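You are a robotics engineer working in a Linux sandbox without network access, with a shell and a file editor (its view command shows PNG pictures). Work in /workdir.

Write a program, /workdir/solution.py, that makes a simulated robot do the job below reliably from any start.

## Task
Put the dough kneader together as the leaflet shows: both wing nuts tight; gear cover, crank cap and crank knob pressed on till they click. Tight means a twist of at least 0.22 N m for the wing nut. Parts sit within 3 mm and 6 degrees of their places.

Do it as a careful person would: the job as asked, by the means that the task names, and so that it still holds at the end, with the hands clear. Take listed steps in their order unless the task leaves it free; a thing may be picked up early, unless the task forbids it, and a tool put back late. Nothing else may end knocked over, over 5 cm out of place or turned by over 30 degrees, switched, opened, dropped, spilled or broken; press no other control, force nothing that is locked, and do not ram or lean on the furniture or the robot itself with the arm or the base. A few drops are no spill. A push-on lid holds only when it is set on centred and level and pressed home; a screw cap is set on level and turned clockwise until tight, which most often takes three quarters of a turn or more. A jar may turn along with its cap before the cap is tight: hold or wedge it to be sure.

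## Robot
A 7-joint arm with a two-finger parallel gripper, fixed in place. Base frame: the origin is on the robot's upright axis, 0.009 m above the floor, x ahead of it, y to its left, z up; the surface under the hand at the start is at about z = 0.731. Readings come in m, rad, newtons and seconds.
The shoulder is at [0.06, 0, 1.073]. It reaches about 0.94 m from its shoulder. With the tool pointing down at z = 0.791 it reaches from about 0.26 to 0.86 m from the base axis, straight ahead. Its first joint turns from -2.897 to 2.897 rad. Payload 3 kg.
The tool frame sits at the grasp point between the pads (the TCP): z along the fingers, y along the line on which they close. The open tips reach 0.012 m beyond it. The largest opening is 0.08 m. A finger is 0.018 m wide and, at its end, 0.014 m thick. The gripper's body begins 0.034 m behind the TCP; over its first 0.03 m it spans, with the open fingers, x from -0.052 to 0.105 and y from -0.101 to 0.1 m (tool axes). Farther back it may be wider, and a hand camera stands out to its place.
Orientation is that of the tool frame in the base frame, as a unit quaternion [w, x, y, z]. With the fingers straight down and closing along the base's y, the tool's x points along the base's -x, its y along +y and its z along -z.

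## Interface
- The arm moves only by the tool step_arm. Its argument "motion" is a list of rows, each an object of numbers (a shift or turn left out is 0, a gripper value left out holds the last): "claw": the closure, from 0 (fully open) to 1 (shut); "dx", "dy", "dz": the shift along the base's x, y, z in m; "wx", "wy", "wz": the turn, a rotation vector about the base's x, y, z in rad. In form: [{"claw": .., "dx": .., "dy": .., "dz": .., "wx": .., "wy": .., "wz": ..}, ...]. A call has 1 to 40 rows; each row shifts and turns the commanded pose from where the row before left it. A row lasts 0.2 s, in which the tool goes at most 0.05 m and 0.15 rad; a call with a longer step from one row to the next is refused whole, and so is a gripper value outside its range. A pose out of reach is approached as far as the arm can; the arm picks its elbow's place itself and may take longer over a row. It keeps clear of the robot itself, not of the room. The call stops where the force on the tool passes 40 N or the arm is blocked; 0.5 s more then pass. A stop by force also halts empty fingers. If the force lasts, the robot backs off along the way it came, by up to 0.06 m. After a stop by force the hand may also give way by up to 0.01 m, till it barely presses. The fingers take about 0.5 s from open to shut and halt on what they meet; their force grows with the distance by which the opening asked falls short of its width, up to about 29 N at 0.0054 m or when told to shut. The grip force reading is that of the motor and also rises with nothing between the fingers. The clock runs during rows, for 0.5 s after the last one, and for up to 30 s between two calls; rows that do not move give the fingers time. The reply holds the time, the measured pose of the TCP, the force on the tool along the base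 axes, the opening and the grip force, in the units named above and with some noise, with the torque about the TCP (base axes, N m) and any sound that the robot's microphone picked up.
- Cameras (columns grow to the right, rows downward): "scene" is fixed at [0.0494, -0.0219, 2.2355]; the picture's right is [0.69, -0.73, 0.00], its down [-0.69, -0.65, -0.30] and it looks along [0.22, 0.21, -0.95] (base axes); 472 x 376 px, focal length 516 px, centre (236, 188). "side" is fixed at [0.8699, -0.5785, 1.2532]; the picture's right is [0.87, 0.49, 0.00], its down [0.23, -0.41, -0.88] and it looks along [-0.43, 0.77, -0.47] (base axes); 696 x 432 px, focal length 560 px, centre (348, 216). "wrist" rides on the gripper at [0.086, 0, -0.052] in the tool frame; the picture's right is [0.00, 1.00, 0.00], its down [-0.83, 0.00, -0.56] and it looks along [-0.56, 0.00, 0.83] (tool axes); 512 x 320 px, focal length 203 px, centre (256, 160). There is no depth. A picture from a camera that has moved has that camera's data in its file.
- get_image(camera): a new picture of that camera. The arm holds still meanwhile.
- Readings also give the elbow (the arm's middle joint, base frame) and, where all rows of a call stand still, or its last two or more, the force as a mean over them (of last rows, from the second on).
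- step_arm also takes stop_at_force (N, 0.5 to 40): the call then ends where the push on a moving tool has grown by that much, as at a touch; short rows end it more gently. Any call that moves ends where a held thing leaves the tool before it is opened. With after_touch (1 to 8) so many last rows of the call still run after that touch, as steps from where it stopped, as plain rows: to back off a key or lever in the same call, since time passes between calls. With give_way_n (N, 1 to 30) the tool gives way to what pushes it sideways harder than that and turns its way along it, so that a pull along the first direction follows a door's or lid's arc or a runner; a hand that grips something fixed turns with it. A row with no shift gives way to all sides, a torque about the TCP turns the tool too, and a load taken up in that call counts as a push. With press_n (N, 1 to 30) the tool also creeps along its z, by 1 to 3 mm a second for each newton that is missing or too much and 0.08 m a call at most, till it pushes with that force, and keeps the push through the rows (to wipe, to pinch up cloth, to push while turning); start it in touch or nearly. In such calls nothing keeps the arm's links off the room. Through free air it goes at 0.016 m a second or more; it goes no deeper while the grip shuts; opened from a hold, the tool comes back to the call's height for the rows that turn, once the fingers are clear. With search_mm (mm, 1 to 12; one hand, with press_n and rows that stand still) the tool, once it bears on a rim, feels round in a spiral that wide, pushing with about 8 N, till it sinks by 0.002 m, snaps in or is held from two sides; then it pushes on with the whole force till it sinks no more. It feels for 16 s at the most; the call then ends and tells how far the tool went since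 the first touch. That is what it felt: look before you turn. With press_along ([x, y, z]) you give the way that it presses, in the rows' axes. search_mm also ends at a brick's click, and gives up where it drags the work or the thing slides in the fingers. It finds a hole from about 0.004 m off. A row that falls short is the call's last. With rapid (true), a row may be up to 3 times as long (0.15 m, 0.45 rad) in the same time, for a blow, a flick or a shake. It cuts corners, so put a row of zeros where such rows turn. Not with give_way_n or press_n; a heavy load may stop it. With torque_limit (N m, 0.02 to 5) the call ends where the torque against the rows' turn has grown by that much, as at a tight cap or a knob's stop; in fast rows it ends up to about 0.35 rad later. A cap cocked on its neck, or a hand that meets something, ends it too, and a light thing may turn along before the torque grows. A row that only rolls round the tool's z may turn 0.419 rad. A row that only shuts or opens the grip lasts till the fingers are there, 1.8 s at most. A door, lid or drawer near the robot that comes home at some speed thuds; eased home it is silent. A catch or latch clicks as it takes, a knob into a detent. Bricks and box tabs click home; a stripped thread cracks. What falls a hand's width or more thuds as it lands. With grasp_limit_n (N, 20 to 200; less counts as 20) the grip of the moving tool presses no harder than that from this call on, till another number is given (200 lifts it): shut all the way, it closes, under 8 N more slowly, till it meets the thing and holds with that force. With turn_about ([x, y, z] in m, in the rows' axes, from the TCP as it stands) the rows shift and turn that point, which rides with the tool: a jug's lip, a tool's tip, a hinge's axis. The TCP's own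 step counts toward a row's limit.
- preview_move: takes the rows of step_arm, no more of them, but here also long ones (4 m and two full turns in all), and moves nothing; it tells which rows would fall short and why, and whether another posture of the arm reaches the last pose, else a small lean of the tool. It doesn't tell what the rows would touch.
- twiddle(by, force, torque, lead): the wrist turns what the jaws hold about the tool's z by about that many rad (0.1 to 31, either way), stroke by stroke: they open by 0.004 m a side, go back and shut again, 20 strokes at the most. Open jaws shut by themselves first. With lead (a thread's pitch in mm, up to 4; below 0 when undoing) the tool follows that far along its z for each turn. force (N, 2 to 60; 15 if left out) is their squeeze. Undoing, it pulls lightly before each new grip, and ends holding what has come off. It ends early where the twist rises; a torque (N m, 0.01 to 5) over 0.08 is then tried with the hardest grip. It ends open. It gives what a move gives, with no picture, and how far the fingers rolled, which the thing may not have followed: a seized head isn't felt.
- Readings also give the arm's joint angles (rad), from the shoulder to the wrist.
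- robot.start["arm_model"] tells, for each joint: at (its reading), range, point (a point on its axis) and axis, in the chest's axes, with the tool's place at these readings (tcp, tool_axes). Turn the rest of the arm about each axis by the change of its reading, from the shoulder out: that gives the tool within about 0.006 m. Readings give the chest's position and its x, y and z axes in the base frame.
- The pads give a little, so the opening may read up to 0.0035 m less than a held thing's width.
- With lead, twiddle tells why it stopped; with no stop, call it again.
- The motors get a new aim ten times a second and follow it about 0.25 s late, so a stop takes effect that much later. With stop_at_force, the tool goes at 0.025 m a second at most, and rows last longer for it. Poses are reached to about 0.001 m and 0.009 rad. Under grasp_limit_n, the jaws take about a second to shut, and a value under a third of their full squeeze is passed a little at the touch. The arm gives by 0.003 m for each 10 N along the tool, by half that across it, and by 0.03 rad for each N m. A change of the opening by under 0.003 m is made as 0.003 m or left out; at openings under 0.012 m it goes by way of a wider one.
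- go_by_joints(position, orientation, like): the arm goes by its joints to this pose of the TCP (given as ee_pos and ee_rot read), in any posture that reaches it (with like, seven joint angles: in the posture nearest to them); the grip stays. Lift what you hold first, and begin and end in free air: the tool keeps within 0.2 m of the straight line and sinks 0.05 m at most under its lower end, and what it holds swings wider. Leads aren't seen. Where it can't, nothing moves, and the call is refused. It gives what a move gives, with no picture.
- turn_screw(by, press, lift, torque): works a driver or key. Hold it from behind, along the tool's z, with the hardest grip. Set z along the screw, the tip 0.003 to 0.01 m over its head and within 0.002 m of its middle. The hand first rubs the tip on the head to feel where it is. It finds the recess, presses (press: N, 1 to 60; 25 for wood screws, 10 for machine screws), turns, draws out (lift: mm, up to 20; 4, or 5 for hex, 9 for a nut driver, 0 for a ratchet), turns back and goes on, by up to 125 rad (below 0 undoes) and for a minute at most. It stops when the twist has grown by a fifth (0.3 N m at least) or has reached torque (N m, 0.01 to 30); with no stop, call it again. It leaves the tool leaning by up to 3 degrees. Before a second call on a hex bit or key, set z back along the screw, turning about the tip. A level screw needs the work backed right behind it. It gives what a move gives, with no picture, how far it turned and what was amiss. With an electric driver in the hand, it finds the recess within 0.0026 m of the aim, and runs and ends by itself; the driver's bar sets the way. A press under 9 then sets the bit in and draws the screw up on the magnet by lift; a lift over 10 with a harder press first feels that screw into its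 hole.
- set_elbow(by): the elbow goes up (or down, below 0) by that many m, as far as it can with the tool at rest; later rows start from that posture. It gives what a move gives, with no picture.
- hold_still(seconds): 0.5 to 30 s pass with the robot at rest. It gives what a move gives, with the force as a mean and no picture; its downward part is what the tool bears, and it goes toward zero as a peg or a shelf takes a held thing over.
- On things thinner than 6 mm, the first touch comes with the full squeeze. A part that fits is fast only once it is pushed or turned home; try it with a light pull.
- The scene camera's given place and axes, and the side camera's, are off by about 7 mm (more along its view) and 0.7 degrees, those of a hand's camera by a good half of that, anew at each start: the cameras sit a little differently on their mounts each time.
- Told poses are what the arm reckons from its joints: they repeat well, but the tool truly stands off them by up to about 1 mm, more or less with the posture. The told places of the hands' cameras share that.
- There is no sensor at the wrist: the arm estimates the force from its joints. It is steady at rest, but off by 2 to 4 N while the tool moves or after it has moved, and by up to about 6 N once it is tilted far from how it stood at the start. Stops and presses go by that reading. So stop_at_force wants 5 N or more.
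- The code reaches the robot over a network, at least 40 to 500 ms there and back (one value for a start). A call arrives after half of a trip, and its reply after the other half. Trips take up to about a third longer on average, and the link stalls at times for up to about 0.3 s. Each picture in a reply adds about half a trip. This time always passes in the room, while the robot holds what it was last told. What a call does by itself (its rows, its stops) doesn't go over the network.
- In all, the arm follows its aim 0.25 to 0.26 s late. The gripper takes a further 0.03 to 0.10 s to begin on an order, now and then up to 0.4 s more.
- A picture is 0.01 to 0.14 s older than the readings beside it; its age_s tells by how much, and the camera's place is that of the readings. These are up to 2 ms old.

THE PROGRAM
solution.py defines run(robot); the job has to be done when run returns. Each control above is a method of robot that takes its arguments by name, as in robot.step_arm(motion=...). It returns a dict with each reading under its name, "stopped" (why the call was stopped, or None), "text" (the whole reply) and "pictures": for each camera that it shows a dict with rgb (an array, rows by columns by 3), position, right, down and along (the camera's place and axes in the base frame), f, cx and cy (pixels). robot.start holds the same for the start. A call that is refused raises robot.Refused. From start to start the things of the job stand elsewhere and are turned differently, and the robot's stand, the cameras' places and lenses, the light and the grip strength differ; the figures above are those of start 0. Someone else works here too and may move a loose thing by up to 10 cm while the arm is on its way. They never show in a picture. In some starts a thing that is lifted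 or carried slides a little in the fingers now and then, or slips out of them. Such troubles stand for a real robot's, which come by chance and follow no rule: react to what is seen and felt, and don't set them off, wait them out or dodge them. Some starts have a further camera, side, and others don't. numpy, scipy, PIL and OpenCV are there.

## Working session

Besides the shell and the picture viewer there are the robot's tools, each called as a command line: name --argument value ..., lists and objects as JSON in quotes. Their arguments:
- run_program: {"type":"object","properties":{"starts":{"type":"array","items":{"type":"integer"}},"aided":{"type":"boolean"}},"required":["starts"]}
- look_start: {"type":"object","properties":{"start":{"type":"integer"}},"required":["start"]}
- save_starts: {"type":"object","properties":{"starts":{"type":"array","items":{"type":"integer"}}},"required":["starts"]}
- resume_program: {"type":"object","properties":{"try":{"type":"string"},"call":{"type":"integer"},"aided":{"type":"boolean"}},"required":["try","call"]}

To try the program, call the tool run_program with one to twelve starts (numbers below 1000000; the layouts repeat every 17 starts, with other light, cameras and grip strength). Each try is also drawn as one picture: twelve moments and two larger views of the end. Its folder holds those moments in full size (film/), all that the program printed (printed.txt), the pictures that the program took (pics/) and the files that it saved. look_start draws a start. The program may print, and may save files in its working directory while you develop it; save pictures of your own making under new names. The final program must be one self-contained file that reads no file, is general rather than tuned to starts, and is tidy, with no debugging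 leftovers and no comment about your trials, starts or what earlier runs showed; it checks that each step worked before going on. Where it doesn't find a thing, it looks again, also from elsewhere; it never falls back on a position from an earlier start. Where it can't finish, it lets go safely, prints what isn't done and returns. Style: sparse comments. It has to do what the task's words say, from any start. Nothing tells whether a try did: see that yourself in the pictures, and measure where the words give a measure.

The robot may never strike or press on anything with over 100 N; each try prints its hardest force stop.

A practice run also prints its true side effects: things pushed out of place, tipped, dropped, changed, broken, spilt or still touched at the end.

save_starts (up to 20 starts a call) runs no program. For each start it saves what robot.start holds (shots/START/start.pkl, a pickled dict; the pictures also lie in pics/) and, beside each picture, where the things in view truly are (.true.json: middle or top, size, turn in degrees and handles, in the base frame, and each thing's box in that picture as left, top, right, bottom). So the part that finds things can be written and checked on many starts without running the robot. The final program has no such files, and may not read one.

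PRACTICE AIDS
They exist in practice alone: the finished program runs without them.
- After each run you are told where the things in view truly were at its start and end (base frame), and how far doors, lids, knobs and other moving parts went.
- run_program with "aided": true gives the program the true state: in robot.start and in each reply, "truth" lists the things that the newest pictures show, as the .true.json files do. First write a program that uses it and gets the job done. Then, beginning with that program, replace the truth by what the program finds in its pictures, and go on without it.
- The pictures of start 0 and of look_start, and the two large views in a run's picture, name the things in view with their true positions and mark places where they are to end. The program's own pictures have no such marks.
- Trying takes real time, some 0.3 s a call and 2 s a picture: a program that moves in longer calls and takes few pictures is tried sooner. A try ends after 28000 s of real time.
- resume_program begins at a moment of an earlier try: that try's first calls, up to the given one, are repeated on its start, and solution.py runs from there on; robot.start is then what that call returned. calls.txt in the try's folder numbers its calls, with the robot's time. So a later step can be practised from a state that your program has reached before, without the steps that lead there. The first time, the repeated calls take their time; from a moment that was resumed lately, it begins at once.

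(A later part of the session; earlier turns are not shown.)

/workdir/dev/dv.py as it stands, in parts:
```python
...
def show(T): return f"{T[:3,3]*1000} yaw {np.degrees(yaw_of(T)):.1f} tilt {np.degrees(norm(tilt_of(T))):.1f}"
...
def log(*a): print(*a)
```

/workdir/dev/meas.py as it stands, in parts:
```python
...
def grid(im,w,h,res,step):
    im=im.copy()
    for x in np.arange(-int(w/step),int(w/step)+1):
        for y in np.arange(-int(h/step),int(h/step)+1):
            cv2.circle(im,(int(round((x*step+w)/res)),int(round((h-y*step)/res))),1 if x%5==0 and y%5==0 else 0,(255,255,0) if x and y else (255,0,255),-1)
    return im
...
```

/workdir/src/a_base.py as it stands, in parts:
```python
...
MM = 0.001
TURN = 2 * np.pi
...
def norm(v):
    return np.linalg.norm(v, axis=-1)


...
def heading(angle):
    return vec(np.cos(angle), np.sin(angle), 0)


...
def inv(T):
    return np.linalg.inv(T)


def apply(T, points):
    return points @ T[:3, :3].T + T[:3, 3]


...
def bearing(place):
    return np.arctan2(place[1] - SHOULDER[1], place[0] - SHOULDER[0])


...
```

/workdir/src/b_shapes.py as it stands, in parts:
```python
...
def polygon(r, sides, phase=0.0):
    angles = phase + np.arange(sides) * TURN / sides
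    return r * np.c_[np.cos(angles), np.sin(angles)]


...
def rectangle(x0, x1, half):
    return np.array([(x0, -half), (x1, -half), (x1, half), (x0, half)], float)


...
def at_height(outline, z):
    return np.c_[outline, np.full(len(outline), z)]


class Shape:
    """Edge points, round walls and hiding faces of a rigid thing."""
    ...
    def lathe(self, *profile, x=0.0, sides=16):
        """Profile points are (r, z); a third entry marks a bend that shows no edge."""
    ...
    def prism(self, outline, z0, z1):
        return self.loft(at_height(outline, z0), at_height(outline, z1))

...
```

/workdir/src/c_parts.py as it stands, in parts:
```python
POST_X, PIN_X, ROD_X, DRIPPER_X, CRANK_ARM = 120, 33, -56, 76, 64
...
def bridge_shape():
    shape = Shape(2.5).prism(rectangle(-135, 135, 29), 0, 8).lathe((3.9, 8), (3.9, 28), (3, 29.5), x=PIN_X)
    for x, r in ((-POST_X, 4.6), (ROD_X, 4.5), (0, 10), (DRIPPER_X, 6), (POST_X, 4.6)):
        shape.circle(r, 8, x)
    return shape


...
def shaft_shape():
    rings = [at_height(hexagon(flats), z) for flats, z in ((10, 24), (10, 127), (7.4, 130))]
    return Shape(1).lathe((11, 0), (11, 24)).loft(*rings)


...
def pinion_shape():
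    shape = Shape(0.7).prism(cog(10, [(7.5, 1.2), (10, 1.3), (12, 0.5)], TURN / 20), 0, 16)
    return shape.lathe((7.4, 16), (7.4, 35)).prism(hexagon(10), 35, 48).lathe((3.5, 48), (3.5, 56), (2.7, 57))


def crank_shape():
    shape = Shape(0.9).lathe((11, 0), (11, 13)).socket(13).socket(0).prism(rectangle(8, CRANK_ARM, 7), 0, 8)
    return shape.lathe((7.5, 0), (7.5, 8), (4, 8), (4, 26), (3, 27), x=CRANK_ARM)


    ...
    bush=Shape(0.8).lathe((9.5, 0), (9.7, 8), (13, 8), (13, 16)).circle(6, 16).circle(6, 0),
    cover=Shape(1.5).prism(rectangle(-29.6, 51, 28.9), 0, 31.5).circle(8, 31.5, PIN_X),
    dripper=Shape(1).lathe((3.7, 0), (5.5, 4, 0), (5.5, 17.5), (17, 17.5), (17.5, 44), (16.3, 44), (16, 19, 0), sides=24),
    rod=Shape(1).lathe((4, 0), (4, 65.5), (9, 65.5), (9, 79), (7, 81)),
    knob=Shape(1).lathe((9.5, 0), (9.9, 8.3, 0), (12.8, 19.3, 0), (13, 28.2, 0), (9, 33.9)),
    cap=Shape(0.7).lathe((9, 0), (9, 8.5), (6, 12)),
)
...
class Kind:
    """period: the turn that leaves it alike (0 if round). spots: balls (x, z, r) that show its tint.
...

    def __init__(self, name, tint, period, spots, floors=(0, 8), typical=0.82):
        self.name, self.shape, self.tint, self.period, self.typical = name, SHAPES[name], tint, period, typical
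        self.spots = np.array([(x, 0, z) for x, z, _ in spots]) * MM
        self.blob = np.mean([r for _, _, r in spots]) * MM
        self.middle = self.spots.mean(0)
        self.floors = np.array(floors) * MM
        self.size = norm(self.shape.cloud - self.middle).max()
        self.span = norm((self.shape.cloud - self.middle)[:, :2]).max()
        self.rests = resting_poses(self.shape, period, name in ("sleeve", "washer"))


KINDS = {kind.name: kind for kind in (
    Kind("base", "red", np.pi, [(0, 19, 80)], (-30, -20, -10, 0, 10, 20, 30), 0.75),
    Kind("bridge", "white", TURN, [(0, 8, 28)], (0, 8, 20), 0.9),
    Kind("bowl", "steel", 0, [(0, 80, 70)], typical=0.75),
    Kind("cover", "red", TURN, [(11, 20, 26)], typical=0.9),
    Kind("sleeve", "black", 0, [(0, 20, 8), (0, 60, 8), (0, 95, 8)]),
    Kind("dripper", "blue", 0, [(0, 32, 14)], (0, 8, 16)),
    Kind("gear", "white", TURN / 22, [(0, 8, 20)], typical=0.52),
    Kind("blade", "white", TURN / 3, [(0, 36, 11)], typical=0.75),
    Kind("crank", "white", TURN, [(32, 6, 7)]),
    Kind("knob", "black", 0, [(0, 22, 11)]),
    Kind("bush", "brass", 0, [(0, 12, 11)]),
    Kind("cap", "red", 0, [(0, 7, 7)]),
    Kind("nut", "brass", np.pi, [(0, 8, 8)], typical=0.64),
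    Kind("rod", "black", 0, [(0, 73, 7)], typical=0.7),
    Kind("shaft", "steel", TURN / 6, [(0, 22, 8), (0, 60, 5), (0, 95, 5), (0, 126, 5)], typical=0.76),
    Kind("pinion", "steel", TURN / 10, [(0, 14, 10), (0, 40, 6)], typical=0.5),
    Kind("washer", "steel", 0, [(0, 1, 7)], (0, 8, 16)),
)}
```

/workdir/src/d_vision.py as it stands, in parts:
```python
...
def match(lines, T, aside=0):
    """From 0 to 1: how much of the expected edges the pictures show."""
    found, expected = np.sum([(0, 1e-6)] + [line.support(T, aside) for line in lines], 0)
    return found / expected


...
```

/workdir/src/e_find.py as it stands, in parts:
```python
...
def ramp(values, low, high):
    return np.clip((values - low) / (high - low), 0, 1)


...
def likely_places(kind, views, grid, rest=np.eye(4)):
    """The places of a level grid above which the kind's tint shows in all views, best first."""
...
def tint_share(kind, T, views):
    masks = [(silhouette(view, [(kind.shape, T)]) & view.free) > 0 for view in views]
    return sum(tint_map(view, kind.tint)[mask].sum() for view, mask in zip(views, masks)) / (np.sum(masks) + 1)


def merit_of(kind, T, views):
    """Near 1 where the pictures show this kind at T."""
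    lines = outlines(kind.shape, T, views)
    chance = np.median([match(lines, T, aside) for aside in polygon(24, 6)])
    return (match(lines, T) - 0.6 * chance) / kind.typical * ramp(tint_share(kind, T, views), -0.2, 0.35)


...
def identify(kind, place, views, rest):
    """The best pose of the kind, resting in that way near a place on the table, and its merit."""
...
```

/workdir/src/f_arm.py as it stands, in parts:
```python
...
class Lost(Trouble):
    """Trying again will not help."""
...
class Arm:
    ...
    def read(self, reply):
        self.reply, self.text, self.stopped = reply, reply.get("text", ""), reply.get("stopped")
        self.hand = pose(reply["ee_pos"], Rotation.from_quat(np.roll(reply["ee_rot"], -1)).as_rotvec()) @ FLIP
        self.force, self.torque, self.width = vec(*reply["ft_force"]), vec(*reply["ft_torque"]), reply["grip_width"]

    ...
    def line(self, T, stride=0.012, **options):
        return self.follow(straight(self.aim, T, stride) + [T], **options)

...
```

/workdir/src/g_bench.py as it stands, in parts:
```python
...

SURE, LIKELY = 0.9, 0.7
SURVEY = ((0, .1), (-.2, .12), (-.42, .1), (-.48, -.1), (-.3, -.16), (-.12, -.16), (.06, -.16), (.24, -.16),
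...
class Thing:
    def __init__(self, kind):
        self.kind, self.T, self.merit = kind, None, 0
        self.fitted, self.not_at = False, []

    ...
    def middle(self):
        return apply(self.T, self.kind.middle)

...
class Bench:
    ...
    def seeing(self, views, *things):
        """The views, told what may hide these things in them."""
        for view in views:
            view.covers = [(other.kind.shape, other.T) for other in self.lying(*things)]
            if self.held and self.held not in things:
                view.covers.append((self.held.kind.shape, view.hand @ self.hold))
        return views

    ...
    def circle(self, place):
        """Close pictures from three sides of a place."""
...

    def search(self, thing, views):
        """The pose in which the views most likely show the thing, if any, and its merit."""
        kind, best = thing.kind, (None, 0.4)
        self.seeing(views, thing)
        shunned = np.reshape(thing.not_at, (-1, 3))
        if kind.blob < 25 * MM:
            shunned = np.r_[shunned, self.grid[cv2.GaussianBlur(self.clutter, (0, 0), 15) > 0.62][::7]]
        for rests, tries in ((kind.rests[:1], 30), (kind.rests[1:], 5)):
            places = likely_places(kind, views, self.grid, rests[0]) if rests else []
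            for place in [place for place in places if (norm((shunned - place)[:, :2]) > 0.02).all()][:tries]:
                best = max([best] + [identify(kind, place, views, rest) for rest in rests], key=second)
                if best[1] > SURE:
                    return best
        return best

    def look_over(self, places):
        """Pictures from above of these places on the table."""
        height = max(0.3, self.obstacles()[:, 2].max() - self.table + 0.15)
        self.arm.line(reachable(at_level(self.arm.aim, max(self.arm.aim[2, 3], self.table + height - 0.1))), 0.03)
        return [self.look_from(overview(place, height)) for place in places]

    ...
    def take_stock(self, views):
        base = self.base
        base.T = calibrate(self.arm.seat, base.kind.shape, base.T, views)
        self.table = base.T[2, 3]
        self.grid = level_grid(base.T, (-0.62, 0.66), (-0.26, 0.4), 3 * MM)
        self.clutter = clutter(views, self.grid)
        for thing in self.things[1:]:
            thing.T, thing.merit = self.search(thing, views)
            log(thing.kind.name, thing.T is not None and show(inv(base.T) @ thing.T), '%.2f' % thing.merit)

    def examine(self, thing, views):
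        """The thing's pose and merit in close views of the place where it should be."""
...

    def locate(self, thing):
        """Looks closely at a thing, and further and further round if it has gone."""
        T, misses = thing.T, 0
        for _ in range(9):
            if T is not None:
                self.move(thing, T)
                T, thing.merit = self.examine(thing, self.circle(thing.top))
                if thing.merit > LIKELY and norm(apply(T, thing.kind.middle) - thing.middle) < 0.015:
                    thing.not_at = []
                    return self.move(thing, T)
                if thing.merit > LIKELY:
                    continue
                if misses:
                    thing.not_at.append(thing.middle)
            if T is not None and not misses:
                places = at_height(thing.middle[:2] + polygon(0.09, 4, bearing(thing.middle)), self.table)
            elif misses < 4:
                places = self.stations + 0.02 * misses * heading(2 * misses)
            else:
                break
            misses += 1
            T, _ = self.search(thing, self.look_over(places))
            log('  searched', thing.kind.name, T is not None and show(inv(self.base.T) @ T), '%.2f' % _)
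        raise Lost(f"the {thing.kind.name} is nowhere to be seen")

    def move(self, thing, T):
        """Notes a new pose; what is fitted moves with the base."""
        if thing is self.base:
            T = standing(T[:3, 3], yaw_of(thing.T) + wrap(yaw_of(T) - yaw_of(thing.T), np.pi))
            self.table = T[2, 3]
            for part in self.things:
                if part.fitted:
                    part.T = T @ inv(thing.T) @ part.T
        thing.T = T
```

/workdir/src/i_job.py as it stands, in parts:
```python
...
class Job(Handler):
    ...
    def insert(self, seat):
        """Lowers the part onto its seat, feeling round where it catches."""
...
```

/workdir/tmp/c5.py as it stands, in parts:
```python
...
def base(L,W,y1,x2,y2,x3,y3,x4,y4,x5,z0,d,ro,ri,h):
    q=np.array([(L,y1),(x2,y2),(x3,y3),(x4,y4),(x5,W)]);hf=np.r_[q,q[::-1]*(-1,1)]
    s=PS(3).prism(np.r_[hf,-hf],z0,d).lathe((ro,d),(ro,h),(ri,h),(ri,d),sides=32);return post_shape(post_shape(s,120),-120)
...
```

```bash
cd /workdir && python3 - <<'E'
p='src/c_parts.py';s=open(p).read()
s=s.replace("def __init__(self, name, tint, period, spots, floors=(0, 8), typical=0.82):","def __init__(self, name, tint, typical, period, spots, floors=(0, 8)):")
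s=s[:s.index('KINDS = ')]+'''KINDS = {kind.name: kind for kind in (
    Kind("base", "red", 0.68, np.pi, [(0, 19, 80)], (-30, -20, -10, 0, 10, 20, 30)),
    Kind("bridge", "white", 0.78, TURN, [(0, 8, 28)], (0, 8, 20)),
    Kind("bowl", "steel", 0.64, 0, [(0, 80, 70)]),
    Kind("cover", "red", 0.75, TURN, [(11, 20, 26)]),
    Kind("sleeve", "black", 0.74, 0, [(0, 20, 8), (0, 60, 8), (0, 95, 8)]),
    Kind("dripper", "blue", 0.78, 0, [(0, 32, 14)], (0, 8, 16)),
    Kind("blade", "white", 0.63, TURN / 3, [(0, 36, 11)]),
    Kind("crank", "white", 0.63, TURN, [(32, 6, 7)]),
    Kind("gear", "white", 0.38, TURN / 22, [(0, 8, 20)]),
    Kind("knob", "black", 0.69, 0, [(0, 22, 11)]),
    Kind("bush", "brass", 0.74, 0, [(0, 12, 11)]),
    Kind("cap", "red", 0.72, 0, [(0, 7, 7)]),
    Kind("nut", "brass", 0.54, np.pi, [(0, 8, 8)]),
    Kind("rod", "black", 0.55, 0, [(0, 73, 7)]),
    Kind("shaft", "steel", 0.61, TURN / 6, [(0, 22, 8), (0, 60, 5), (0, 95, 5), (0, 126, 5)]),
    Kind("pinion", "steel", 0.34, TURN / 10, [(0, 14, 10), (0, 40, 6)]),
    Kind("washer", "steel", 0.7, 0, [(0, 1, 7)], (0, 8, 16)),
)}


'''
s=s.replace("lathe((11, 0), (11, 24)).loft","lathe((11, 0), (11, 24)).circle(4.2, 0).loft")
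s=s.replace("TURN / 20), 0, 16)","TURN / 20), 0, 16).circle(4.2, 0)")
s=s.replace("(9, 33.9)),","(9, 33.9)).circle(4.2, 0),").replace("(6, 12)),","(6, 12)).circle(3.7, 0),")
s=s.replace("    cover=Shape(1.5).prism(rectangle(-29.6, 51, 28.9), 0, 31.5).circle(8, 31.5, PIN_X),\n","    cover=cover_shape(),\n")
s=s.replace("def crank_shape():",'''def cover_shape():
    shape = Shape(1.5).prism(rectangle(-29.6, 51, 28.9), 0, 31.5)
    return shape.circle(8, 31.5, PIN_X).line(at_height(rectangle(-27, 48.4, 26.3), 0))


def crank_shape():''')
s=s.replace("        shape.circle(r, 8, x)\n","        shape.circle(r, 8, x).circle(r, 0, x)\n")
open(p,'w').write(s)

p='src/e_find.py';s=open(p).read()
s=s.replace('''    return (match(lines, T) - 0.6 * chance) / kind.typical * ramp(tint_share(kind, T, views), -0.2, 0.35)
''','''    edges = (match(lines, T) - 0.6 * chance) / kind.typical
    return edges * ramp(tint_share(kind, T, views), -0.2, 0.35) * (1 if T[2, 2] > 0.9 else 0.92)
''')
open(p,'w').write(s)

p='src/g_bench.py';s=open(p).read()
s=s.replace("SURE, LIKELY = 0.9, 0.7","SURE, LIKELY = 0.88, 0.72")
s=s.replace("self.fitted, self.not_at = False, []","self.fitted, self.leads = False, []")
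a=s.index('    def search(');b=s.index('    def look_over(')
s=s[:a]+'''    def search(self, thing, views, not_at=()):
        """The poses in which the views may show the thing, with their merits, best first."""
        kind, leads = thing.kind, []
        self.seeing(views, thing)
        shunned = np.reshape(not_at, (-1, 3))
        if kind.blob < 25 * MM:
            shunned = np.r_[shunned, self.grid[cv2.GaussianBlur(self.clutter, (0, 0), 15) > 0.6][::7]]
        for rests, tries in ((kind.rests[:1], 30), (kind.rests[1:], 4)):
            places = likely_places(kind, views, self.grid, rests[0]) if rests else []
            for place in [place for place in places if (norm((shunned - place)[:, :2]) > 0.02).all()][:tries]:
                if leads and leads[0][1] > SURE:
                    break
                T, merit = max((identify(kind, place, views, rest) for rest in rests), key=second)
                if merit > 0.5 and -6 * MM < apply(T, kind.shape.cloud)[:, 2].min() - self.table < 30 * MM:
                    leads = sorted(leads + [(T, merit)], key=second, reverse=True)
        return leads[:3]

'''+s[b:]
s=s.replace('''            thing.T, thing.merit = self.search(thing, views)
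''','''            (thing.T, thing.merit), *thing.leads = self.search(thing, views) or [(None, 0)]
''')
a=s.index('    def locate(');b=s.index('    def move(')
s=s[:a]+'''    def confirm(self, thing):
        """Whether close pictures show the thing about where it is thought to be."""
        for _ in range(2):
            T, thing.merit = self.examine(thing, self.circle(thing.top))
            if thing.merit < LIKELY:
                break
            moved = norm(apply(T, thing.kind.middle) - thing.middle)
            self.move(thing, T)
            if moved < 0.015:
                return True
        return False

    def locate(self, thing):
        """Looks closely at a thing, and further and further round if it has gone."""
        rounds = [self.stations + 0.02 * k * heading(2 * k) for k in (1, 2, 3)]
        leads, thing.leads, not_at = thing.leads, [], []
        if thing.T is not None:
            leads = [(thing.T, thing.merit)] + leads * (thing.merit < SURE)
            rounds.insert(0, at_height(thing.middle[:2] + polygon(0.09, 4, bearing(thing.middle)), self.table))
        while leads or rounds:
            if leads:
                self.move(thing, leads.pop(0)[0])
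                if self.confirm(thing):
                    return
                not_at += [thing.middle] * (len(rounds) < 3)
            else:
                leads = self.search(thing, self.look_over(rounds.pop(0)), not_at)
                log('  searched', thing.kind.name, [(show(inv(self.base.T) @ T), '%.2f' % m) for T, m in leads])
        raise Lost(f"the {thing.kind.name} is nowhere to be seen")

'''+s[b:]
s=s.replace("leads * (thing.merit < SURE)","(leads if thing.merit < SURE else [])")
open(p,'w').write(s)
E
timeout 560 python3 tmp/f1.py 2>&1 | tail -20
```

```text
0 t48: blade 1.02 d3 [-423 -128    7] tilt 7; nut 1.03 d0 [ 311 -199    2] tilt 18; nut 0.82 d0 [455 -56  13] tilt 130
1 t26: blade 1.05 d3 [-433 -122    7] tilt 7
2 t43: pinion 0.91 d580 [ -40 -214    5] tilt 0
3 t24: 
4 t39: 
5 t24: 
6 t33: blade 0.97 d2 [-443 -105    5] tilt 10; gear 0.56 d230 [436   2  -1] tilt 0
7 t23: 
8 t18: nut 0.98 d0 [ 270 -188    2] tilt 15; pinion 0.95 d210 [ -44 -217    0] tilt 0
9 t17: blade 1.04 d4 [-184 -168    7] tilt 8
10 t21: 
11 t86: blade 1.03 d4 [-449 -107    5] tilt 10; nut 0.81 d0 [454  41   1] tilt 17; rod 0.74 d1 [-271  -95    9] tilt 0
12 t26: blade 0.96 d4 [-406 -159    7] tilt 8
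13 t50: cover 0.97 d0 [363 181   3] tilt 7; blade 0.95 d6 [-178 -159    4] tilt 10; nut 0.91 d0 [158 -96   6] tilt 89
15 t18: bowl 0.96 d6 [-442   70    7] tilt 8
16 t19: blade 1.01 d2 [-427 -138    7] tilt 7
base [0. 0. 0. 0.]; bridge [0.96 0.98 1.01 1.04]; bowl [0.93 0.96 0.98 1.05]; cover [0.86 1.03 1.06 1.09]; sleeve [0.9  1.01 1.04 1.16]; sleeve [0.96 1.03 1.06 1.11]; dripper [0.92 0.98 1.01 1.06]; blade [0.95 0.97 1.02 1.06]; crank [0.93 1.01 1.02 1.06]; gear [0.56 0.93 1.04 1.24]; knob [0.98 1.   1.04 1.11]; bush [0.96 0.96 1.01 1.05]; cap [0.98 1.01 1.02 1.1 ]; nut [0.86 0.96 1.02 1.1 ]; nut [0.81 0.91 0.98 1.12]; rod [0.74 0.9  0.99 1.19]; shaft [0.97 0.99 1.03 1.1 ]; pinion [0.85 0.9  0.95 1.08]; washer [0.97 0.99 1.01 1.11]; washer [0.86 0.99 1.02 1.1 ]; 
```

```bash
cd /workdir && ls && wc -l src/*.py && cat build.sh && cat src/a_base.py src/b_shapes.py src/c_parts.py
```

```text
__pycache__
build.sh
dev
pics
runs
shots
solution.py
src
start0
tmp
  110 src/a_base.py
  134 src/b_shapes.py
  140 src/c_parts.py
  175 src/d_vision.py
  177 src/e_find.py
  169 src/f_arm.py
  229 src/g_bench.py
  185 src/h_handle.py
  256 src/i_job.py
 1575 total
#!/bin/bash
cd /workdir; if [ -n "$1" ]; then cat src/*.py dev/harness.py "$@" > solution.py; else cat src/*.py > solution.py; fi; python3 -m py_compile solution.py && wc -l solution.py
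"""Assembles the dough kneader, steering by the hand camera and by touch."""
import cv2
import numpy as np
from scipy.ndimage import maximum_filter
from scipy.spatial import ConvexHull
from scipy.spatial.transform import Rotation

MM = 0.001
TURN = 2 * np.pi
UP = np.array([0.0, 0.0, 1.0])


# ---------------------------------------------------------------- poses

def vec(*values):
    return np.array(values, float)


def second(pair):
    return pair[1]


def norm(v):
    return np.linalg.norm(v, axis=-1)


def unit(v):
    return v / np.maximum(norm(v), 1e-12)[..., None]


def wrap(angle, period=TURN):
    return (angle + period / 2) % period - period / 2


def heading(angle):
    return vec(np.cos(angle), np.sin(angle), 0)


def pose(place=(0, 0, 0), turn=(0, 0, 0)):
    T = np.eye(4)
    T[:3, :3] = Rotation.from_rotvec(turn).as_matrix()
    T[:3, 3] = place
    return T


def shift(x=0.0, y=0.0, z=0.0):
    return pose((x, y, z))


def spin(angle):
    return pose(turn=(0, 0, angle))


def inv(T):
    return np.linalg.inv(T)


def apply(T, points):
    return points @ T[:3, :3].T + T[:3, 3]


def turn_of(T):
    return Rotation.from_matrix(T[:3, :3]).as_rotvec()


def tilt_of(T):
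    """The shortest turn that takes the vertical to the frame's z."""
    axis = np.cross(UP, T[:3, 2])
    return unit(axis) * np.arctan2(norm(axis), T[2, 2])


def yaw_of(T):
    level = pose(turn=-tilt_of(T)) @ T
    return np.arctan2(level[1, 0], level[0, 0])


def alike(a, b, distance, angle):
    return norm(a[:3, 3] - b[:3, 3]) < distance and norm(turn_of(inv(a) @ b)) < angle


def standing(place, yaw=0.0, tilt=(0, 0, 0)):
    return pose(place, tilt) @ spin(yaw)


# A "hand" frame is the tool frame turned over: z up the fingers, x away from the camera.
FLIP = pose(turn=(0, np.pi, 0))
SHOULDER = vec(0.06, 0, 1.073)
MOUNT = np.array([[0, 0.82685, 0.56243, -0.0864],
                  [1, 0, 0, 0.0017],
                  [0, 0.56243, -0.82685, 0.0537],
                  [0, 0, 0, 1]])


def bearing(place):
    return np.arctan2(place[1] - SHOULDER[1], place[0] - SHOULDER[0])


def radius(place):
    return norm(place[:2] - SHOULDER[:2])


def leaning(place, yaw, lean):
    """A hand whose fingers point ahead by the angle lean."""
    return standing(place, yaw) @ pose(turn=(0, -lean, 0))


def viewing(target, yaw, lean, distance):
    return leaning(target, yaw, lean) @ pose(-MOUNT[:3, 3] - MOUNT[:3, 2] * distance)


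# ---------------------------------------------------------------- shapes (given in mm)

def polygon(r, sides, phase=0.0):
    angles = phase + np.arange(sides) * TURN / sides
    return r * np.c_[np.cos(angles), np.sin(angles)]


def hexagon(flats):
    return polygon(flats / np.sqrt(3), 6, np.pi / 6)


def rectangle(x0, x1, half):
    return np.array([(x0, -half), (x1, -half), (x1, half), (x0, half)], float)


def cog(count, flank, phase=0.0):
    tooth = [complex(r, -w) for r, w in flank] + [complex(r, w) for r, w in flank[::-1]]
    rim = np.outer(np.exp(1j * (phase + np.arange(count) * TURN / count)), tooth).ravel()
    return np.c_[rim.real, rim.imag]


def at_height(outline, z):
    return np.c_[outline, np.full(len(outline), z)]


class Shape:
    """Edge points, round walls and hiding faces of a rigid thing."""

    def __init__(self, step):
        self.step = step * MM
        self.points, self.tangents = np.zeros((0, 3)), np.zeros((0, 3))
        self.walls, self.faces = np.zeros((0, 5)), np.zeros((0, 3, 3))
        self.cloud = np.zeros((0, 3))

    def _between(self, a, b, step):
        count = max(1, int(round(norm(b - a) / step)))
        return a + np.outer((np.arange(count) + 0.5) / count, b - a)

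    def _edge(self, a, b):
        points = self._between(a, b, self.step)
        self.points = np.r_[self.points, points]
        self.tangents = np.r_[self.tangents, np.tile(unit(b - a), (len(points), 1))]

    def _skin(self, rings, capped=True):
        for low, high in zip(rings, rings[1:]):
            self.cloud = np.vstack([self.cloud] + [self._between(a, b, 4 * MM) for a, b in zip(low, high)])
        for ring in rings:
            self.cloud = np.vstack([self.cloud, ring] + [self._between(a, b, 4 * MM) for a, b in
                                                         zip(ring, np.roll(ring, -1, 0)) if norm(b - a) > 5 * MM])
        if capped:
            rings = [rings[0] * 0 + rings[0].mean(0)] + rings + [rings[-1] * 0 + rings[-1].mean(0)]
        for a, d in zip(rings, rings[1:]):
            b, c = np.roll(a, -1, 0), np.roll(d, -1, 0)
            self.faces = np.r_[self.faces, np.stack([a, b, c], 1), np.stack([a, c, d], 1)]
        normals = np.cross(self.faces[:, 1] - self.faces[:, 0], self.faces[:, 2] - self.faces[:, 0])
        solid = norm(normals) > 1e-9
        self.faces, self.normals = self.faces[solid], unit(normals[solid])
        self.bounds = np.array([self.cloud.min(0), self.cloud.max(0)])

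    def line(self, ring):
        for a, b in zip(ring * MM, np.roll(ring * MM, -1, 0)):
            self._edge(a, b)
        return self

    def circle(self, r, z, x=0.0):
        count = max(14, int(TURN * r * MM / self.step))
        return self.line(at_height(polygon(r / np.cos(np.pi / count), count) + (x, 0), z))

    def socket(self, z):
        return self.line(at_height(hexagon(10.3), z))

    def lathe(self, *profile, x=0.0, sides=16):
        """Profile points are (r, z); a third entry marks a bend that shows no edge."""
        for r, z, *smooth in profile:
            if not smooth:
                self.circle(r, z, x)
        corners = np.array([p[:2] for p in profile]) * MM
        for a, b in zip(corners, corners[1:]):
            if b[1] > a[1]:
                rz = self._between(a, b, self.step)
                slope = (b[0] - a[0]) / (b[1] - a[1])
                self.walls = np.r_[self.walls, [(x * MM, 0, z, r, slope) for r, z in rz]]
        self._skin([at_height(polygon(r, sides) + (x * MM, 0), z) for r, z in corners])
        return self

    def loft(self, *rings):
        for ring in rings:
            self.line(ring)
        rings = [ring * MM for ring in rings]
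        ways = unit(np.roll(rings[0], -1, 0) - rings[0])
        for k in np.flatnonzero((ways * np.roll(ways, 1, 0)).sum(1) < 0.7):
            for low, high in zip(rings, rings[1:]):
                self._edge(low[k], high[k])
        self._skin(rings)
        return self

    def prism(self, outline, z0, z1):
        return self.loft(at_height(outline, z0), at_height(outline, z1))

    def fin(self, outline, thickness, start=(0, 0), angle=0.0):
        """An upright plate; its outline is (distance from start, z)."""
        T = standing((*start, 0), angle)
        return self.loft(*[apply(T, np.array([(x, y, z) for x, z in outline]))
                           for y in (thickness / 2, -thickness / 2)])

    def hides(self, points, eye):
        rays = (points - eye).astype(np.float32)
        spans = (self.bounds - eye)[:, None] / (rays + 1e-9)
        if not (spans.min(0).max(1) < np.minimum(spans.max(0).min(1), 1)).any():
            return np.zeros(len(points), bool)
        faces = self.faces[((self.faces[:, 0] - eye) * self.normals).sum(1) < -1e-5] - eye
        blend = np.linalg.inv(faces).astype(np.float32)
        a, b, c = (rays @ blend[:, :, k].T for k in range(3))
        behind = a + b + c > 1 + (0.4 * MM / norm(rays))[:, None]
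        return (behind & (np.minimum(np.minimum(a, b), c) > -1e-4)).any(1)

    def edges(self, eye, most):
        """Points and tangents of the edges and outlines seen from eye."""
        way = eye - self.walls[:, :3]
        r, slope = self.walls[:, 3], self.walls[:, 4]
        cosine = (r + slope * way[:, 2]) / np.maximum(norm(way[:, :2]), 1e-6)
        has = abs(cosine) < 1
        points, tangents = [self.points], [self.tangents]
        for side in (-1, 1):
            angle = np.arctan2(way[has, 1], way[has, 0]) + side * np.arccos(cosine[has])
            out = np.c_[np.cos(angle), np.sin(angle), 0 * angle]
            points.append(self.walls[has, :3] + out * r[has, None])
            tangents.append(unit(out * slope[has, None] + UP))
        stride = 1 + sum(map(len, points)) // most
        points, tangents = np.vstack(points)[::stride], np.vstack(tangents)[::stride]
        seen = ~self.hides(points, eye)
        return points[seen], tangents[seen]


POST_X, PIN_X, ROD_X, DRIPPER_X, CRANK_ARM = 120, 33, -56, 76, 64
DECK = 20
BRIDGE_TOP = 133
POST_TOP = 142.6


def post_shape(shape, x):
    return shape.lathe((4, DECK), (4, 129), (4, POST_TOP - 2), (3, POST_TOP), x=x)


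def base_shape():
    quarter = np.array([(139.7, 39.7), (137, 47.5), (130.5, 54), (66, 82), (55, 84.7)])
    half = np.r_[quarter, quarter[::-1] * (-1, 1)]
    shape = Shape(3).prism(np.r_[half, -half], 4, DECK - 0.7)
    shape.lathe((62.4, DECK), (62.4, 24.3), (56.4, 24.3), (56.4, DECK), sides=32)
    return post_shape(post_shape(shape, POST_X), -POST_X)


def bridge_shape():
    shape = Shape(2.5).prism(rectangle(-135, 135, 29), 0, 8).lathe((3.9, 8), (3.9, 28), (3, 29.5), x=PIN_X)
    for x, r in ((-POST_X, 4.6), (ROD_X, 4.5), (0, 10), (DRIPPER_X, 6), (POST_X, 4.6)):
        shape.circle(r, 8, x).circle(r, 0, x)
    return shape


def bowl_shape():
    wall = (55, 0), (55, 6, 0), (66, 6, 0), (70.2, 11), (84.7, 90.4), (82.2, 90.4), (68.8, 9.8)
    return Shape(2).lathe(*wall, sides=40).lathe((3.7, 9.8), (3.7, 27.5, 0), (2.4, 29))


def shaft_shape():
    rings = [at_height(hexagon(flats), z) for flats, z in ((10, 24), (10, 127), (7.4, 130))]
    return Shape(1).lathe((11, 0), (11, 24)).circle(4.2, 0).loft(*rings)


def blade_shape():
    shape = Shape(1.2).lathe((11, 20.5), (11, 49.5)).socket(49.5).socket(20.5)
    for angle in np.arange(3) * TURN / 3 - 0.015:
        shape.fin([(11, 0.3), (35.3, 0.3), (35.3, 28.3), (11, 28.3)], 4, angle=angle)
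        shape.fin([(0, 0.3), (21, 0.3), (23.8, 3), (23.8, 19), (21, 21.8), (0, 28.3)], 4,
                  35.3 * heading(angle)[:2], angle + 0.49)
    return shape


def nut_shape():
    shape = Shape(0.7).lathe((7.9, 0), (7.9, 9.8)).circle(4.3, 9.8).circle(4.3, 0)
    for angle in (0, np.pi):
        shape.fin([(7.5, 1), (14, 4.7), (17.8, 12.5), (17.5, 15.8), (13.8, 17.9), (10.7, 17.3), (7.5, 11.2)], 3.7,
                  angle=angle)
    return shape


def gear_shape():
    shape = Shape(1).prism(cog(22, [(19.7, 1.8), (22, 1.3), (24, 0.5)]), 0, 8)
    return shape.lathe((11, 8), (11, 18)).socket(18).socket(0)


def pinion_shape():
    shape = Shape(0.7).prism(cog(10, [(7.5, 1.2), (10, 1.3), (12, 0.5)], TURN / 20), 0, 16).circle(4.2, 0)
    return shape.lathe((7.4, 16), (7.4, 35)).prism(hexagon(10), 35, 48).lathe((3.5, 48), (3.5, 56), (2.7, 57))


def cover_shape():
    shape = Shape(1.5).prism(rectangle(-29.6, 51, 28.9), 0, 31.5)
    return shape.circle(8, 31.5, PIN_X).line(at_height(rectangle(-27, 48.4, 26.3), 0))


def crank_shape():
    shape = Shape(0.9).lathe((11, 0), (11, 13)).socket(13).socket(0).prism(rectangle(8, CRANK_ARM, 7), 0, 8)
    return shape.lathe((7.5, 0), (7.5, 8), (4, 8), (4, 26), (3, 27), x=CRANK_ARM)


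SHAPES = dict(
    base=base_shape(), post=post_shape(Shape(1), 0), bridge=bridge_shape(), bowl=bowl_shape(), shaft=shaft_shape(),
    blade=blade_shape(), nut=nut_shape(), gear=gear_shape(), pinion=pinion_shape(), crank=crank_shape(),
    sleeve=Shape(1.2).lathe((9.9, 0), (9.9, 105)).circle(4.5, 105).circle(4.5, 0),
    washer=Shape(0.6).lathe((8, 0), (8, 1.6)).circle(4.3, 1.6).circle(4.3, 0),
    bush=Shape(0.8).lathe((9.5, 0), (9.7, 8), (13, 8), (13, 16)).circle(6, 16).circle(6, 0),
    cover=cover_shape(),
    dripper=Shape(1).lathe((3.7, 0), (5.5, 4, 0), (5.5, 17.5), (17, 17.5), (17.5, 44), (16.3, 44), (16, 19, 0), sides=24),
    rod=Shape(1).lathe((4, 0), (4, 65.5), (9, 65.5), (9, 79), (7, 81)),
    knob=Shape(1).lathe((9.5, 0), (9.9, 8.3, 0), (12.8, 19.3, 0), (13, 28.2, 0), (9, 33.9)).circle(4.2, 0),
    cap=Shape(0.7).lathe((9, 0), (9, 8.5), (6, 12)).circle(3.7, 0),
)
HEXES = dict(gear=Shape(0.4).prism(hexagon(10.3), 17.9, 18), pinion=Shape(0.5).prism(hexagon(10), 35, 48))


def resting_poses(shape, period, two_faced):
    """The ways in which the shape can lie on a table, upright first."""
    planes, centre = ConvexHull(shape.cloud).equations, shape.cloud.mean(0)
    feet = centre - planes[:, :3] * (planes @ np.r_[centre, 1])[:, None]
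    stable = (feet @ planes[:, :3].T + planes[:, 3]).max(1) < 0.2 * MM
    heights = norm(feet - centre)
    stable &= heights < 2.2 * heights.min()
    rests = [np.eye(4)]
    for up in -planes[stable, :3]:
        side = wrap(np.arctan2(up[1], up[0]), period) if period > 1.5 else 0
        up = heading(side) * norm(up[:2]) + UP * (abs(up[2]) if two_faced else up[2])
        if all(norm(rest[2, :3] - up) > 0.25 for rest in rests):
            T = pose(turn=heading(side - np.pi / 2) * np.arccos(np.clip(up[2], -1, 1)))
            rests.append(shift(z=-apply(T, shape.cloud)[:, 2].min()) @ T)
    return rests


class Kind:
    """period: the turn that leaves it alike (0 if round). spots: balls (x, z, r) that show its tint.
    typical: the share of its edges that pictures show."""

    def __init__(self, name, tint, typical, period, spots, floors=(0, 8)):
        self.name, self.shape, self.tint, self.period, self.typical = name, SHAPES[name], tint, period, typical
        self.spots = np.array([(x, 0, z) for x, z, _ in spots]) * MM
        self.blob = np.mean([r for _, _, r in spots]) * MM
        self.middle = self.spots.mean(0)
        self.floors = np.array(floors) * MM
        self.size = norm(self.shape.cloud - self.middle).max()
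        self.span = norm((self.shape.cloud - self.middle)[:, :2]).max()
        self.rests = resting_poses(self.shape, period, name in ("sleeve", "washer"))


KINDS = {kind.name: kind for kind in (
    Kind("base", "red", 0.68, np.pi, [(0, 19, 80)], (-30, -20, -10, 0, 10, 20, 30)),
    Kind("bridge", "white", 0.78, TURN, [(0, 8, 28)], (0, 8, 20)),
    Kind("bowl", "steel", 0.64, 0, [(0, 80, 70)]),
    Kind("cover", "red", 0.75, TURN, [(11, 20, 26)]),
    Kind("sleeve", "black", 0.74, 0, [(0, 20, 8), (0, 60, 8), (0, 95, 8)]),
    Kind("dripper", "blue", 0.78, 0, [(0, 32, 14)], (0, 8, 16)),
    Kind("blade", "white", 0.63, TURN / 3, [(0, 36, 11)]),
    Kind("crank", "white", 0.63, TURN, [(32, 6, 7)]),
    Kind("gear", "white", 0.38, TURN / 22, [(0, 8, 20)]),
    Kind("knob", "black", 0.69, 0, [(0, 22, 11)]),
    Kind("bush", "brass", 0.74, 0, [(0, 12, 11)]),
    Kind("cap", "red", 0.72, 0, [(0, 7, 7)]),
    Kind("nut", "brass", 0.54, np.pi, [(0, 8, 8)]),
    Kind("rod", "black", 0.55, 0, [(0, 73, 7)]),
    Kind("shaft", "steel", 0.61, TURN / 6, [(0, 22, 8), (0, 60, 5), (0, 95, 5), (0, 126, 5)]),
    Kind("pinion", "steel", 0.34, TURN / 10, [(0, 14, 10), (0, 40, 6)]),
    Kind("washer", "steel", 0.7, 0, [(0, 1, 7)], (0, 8, 16)),
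)}
```

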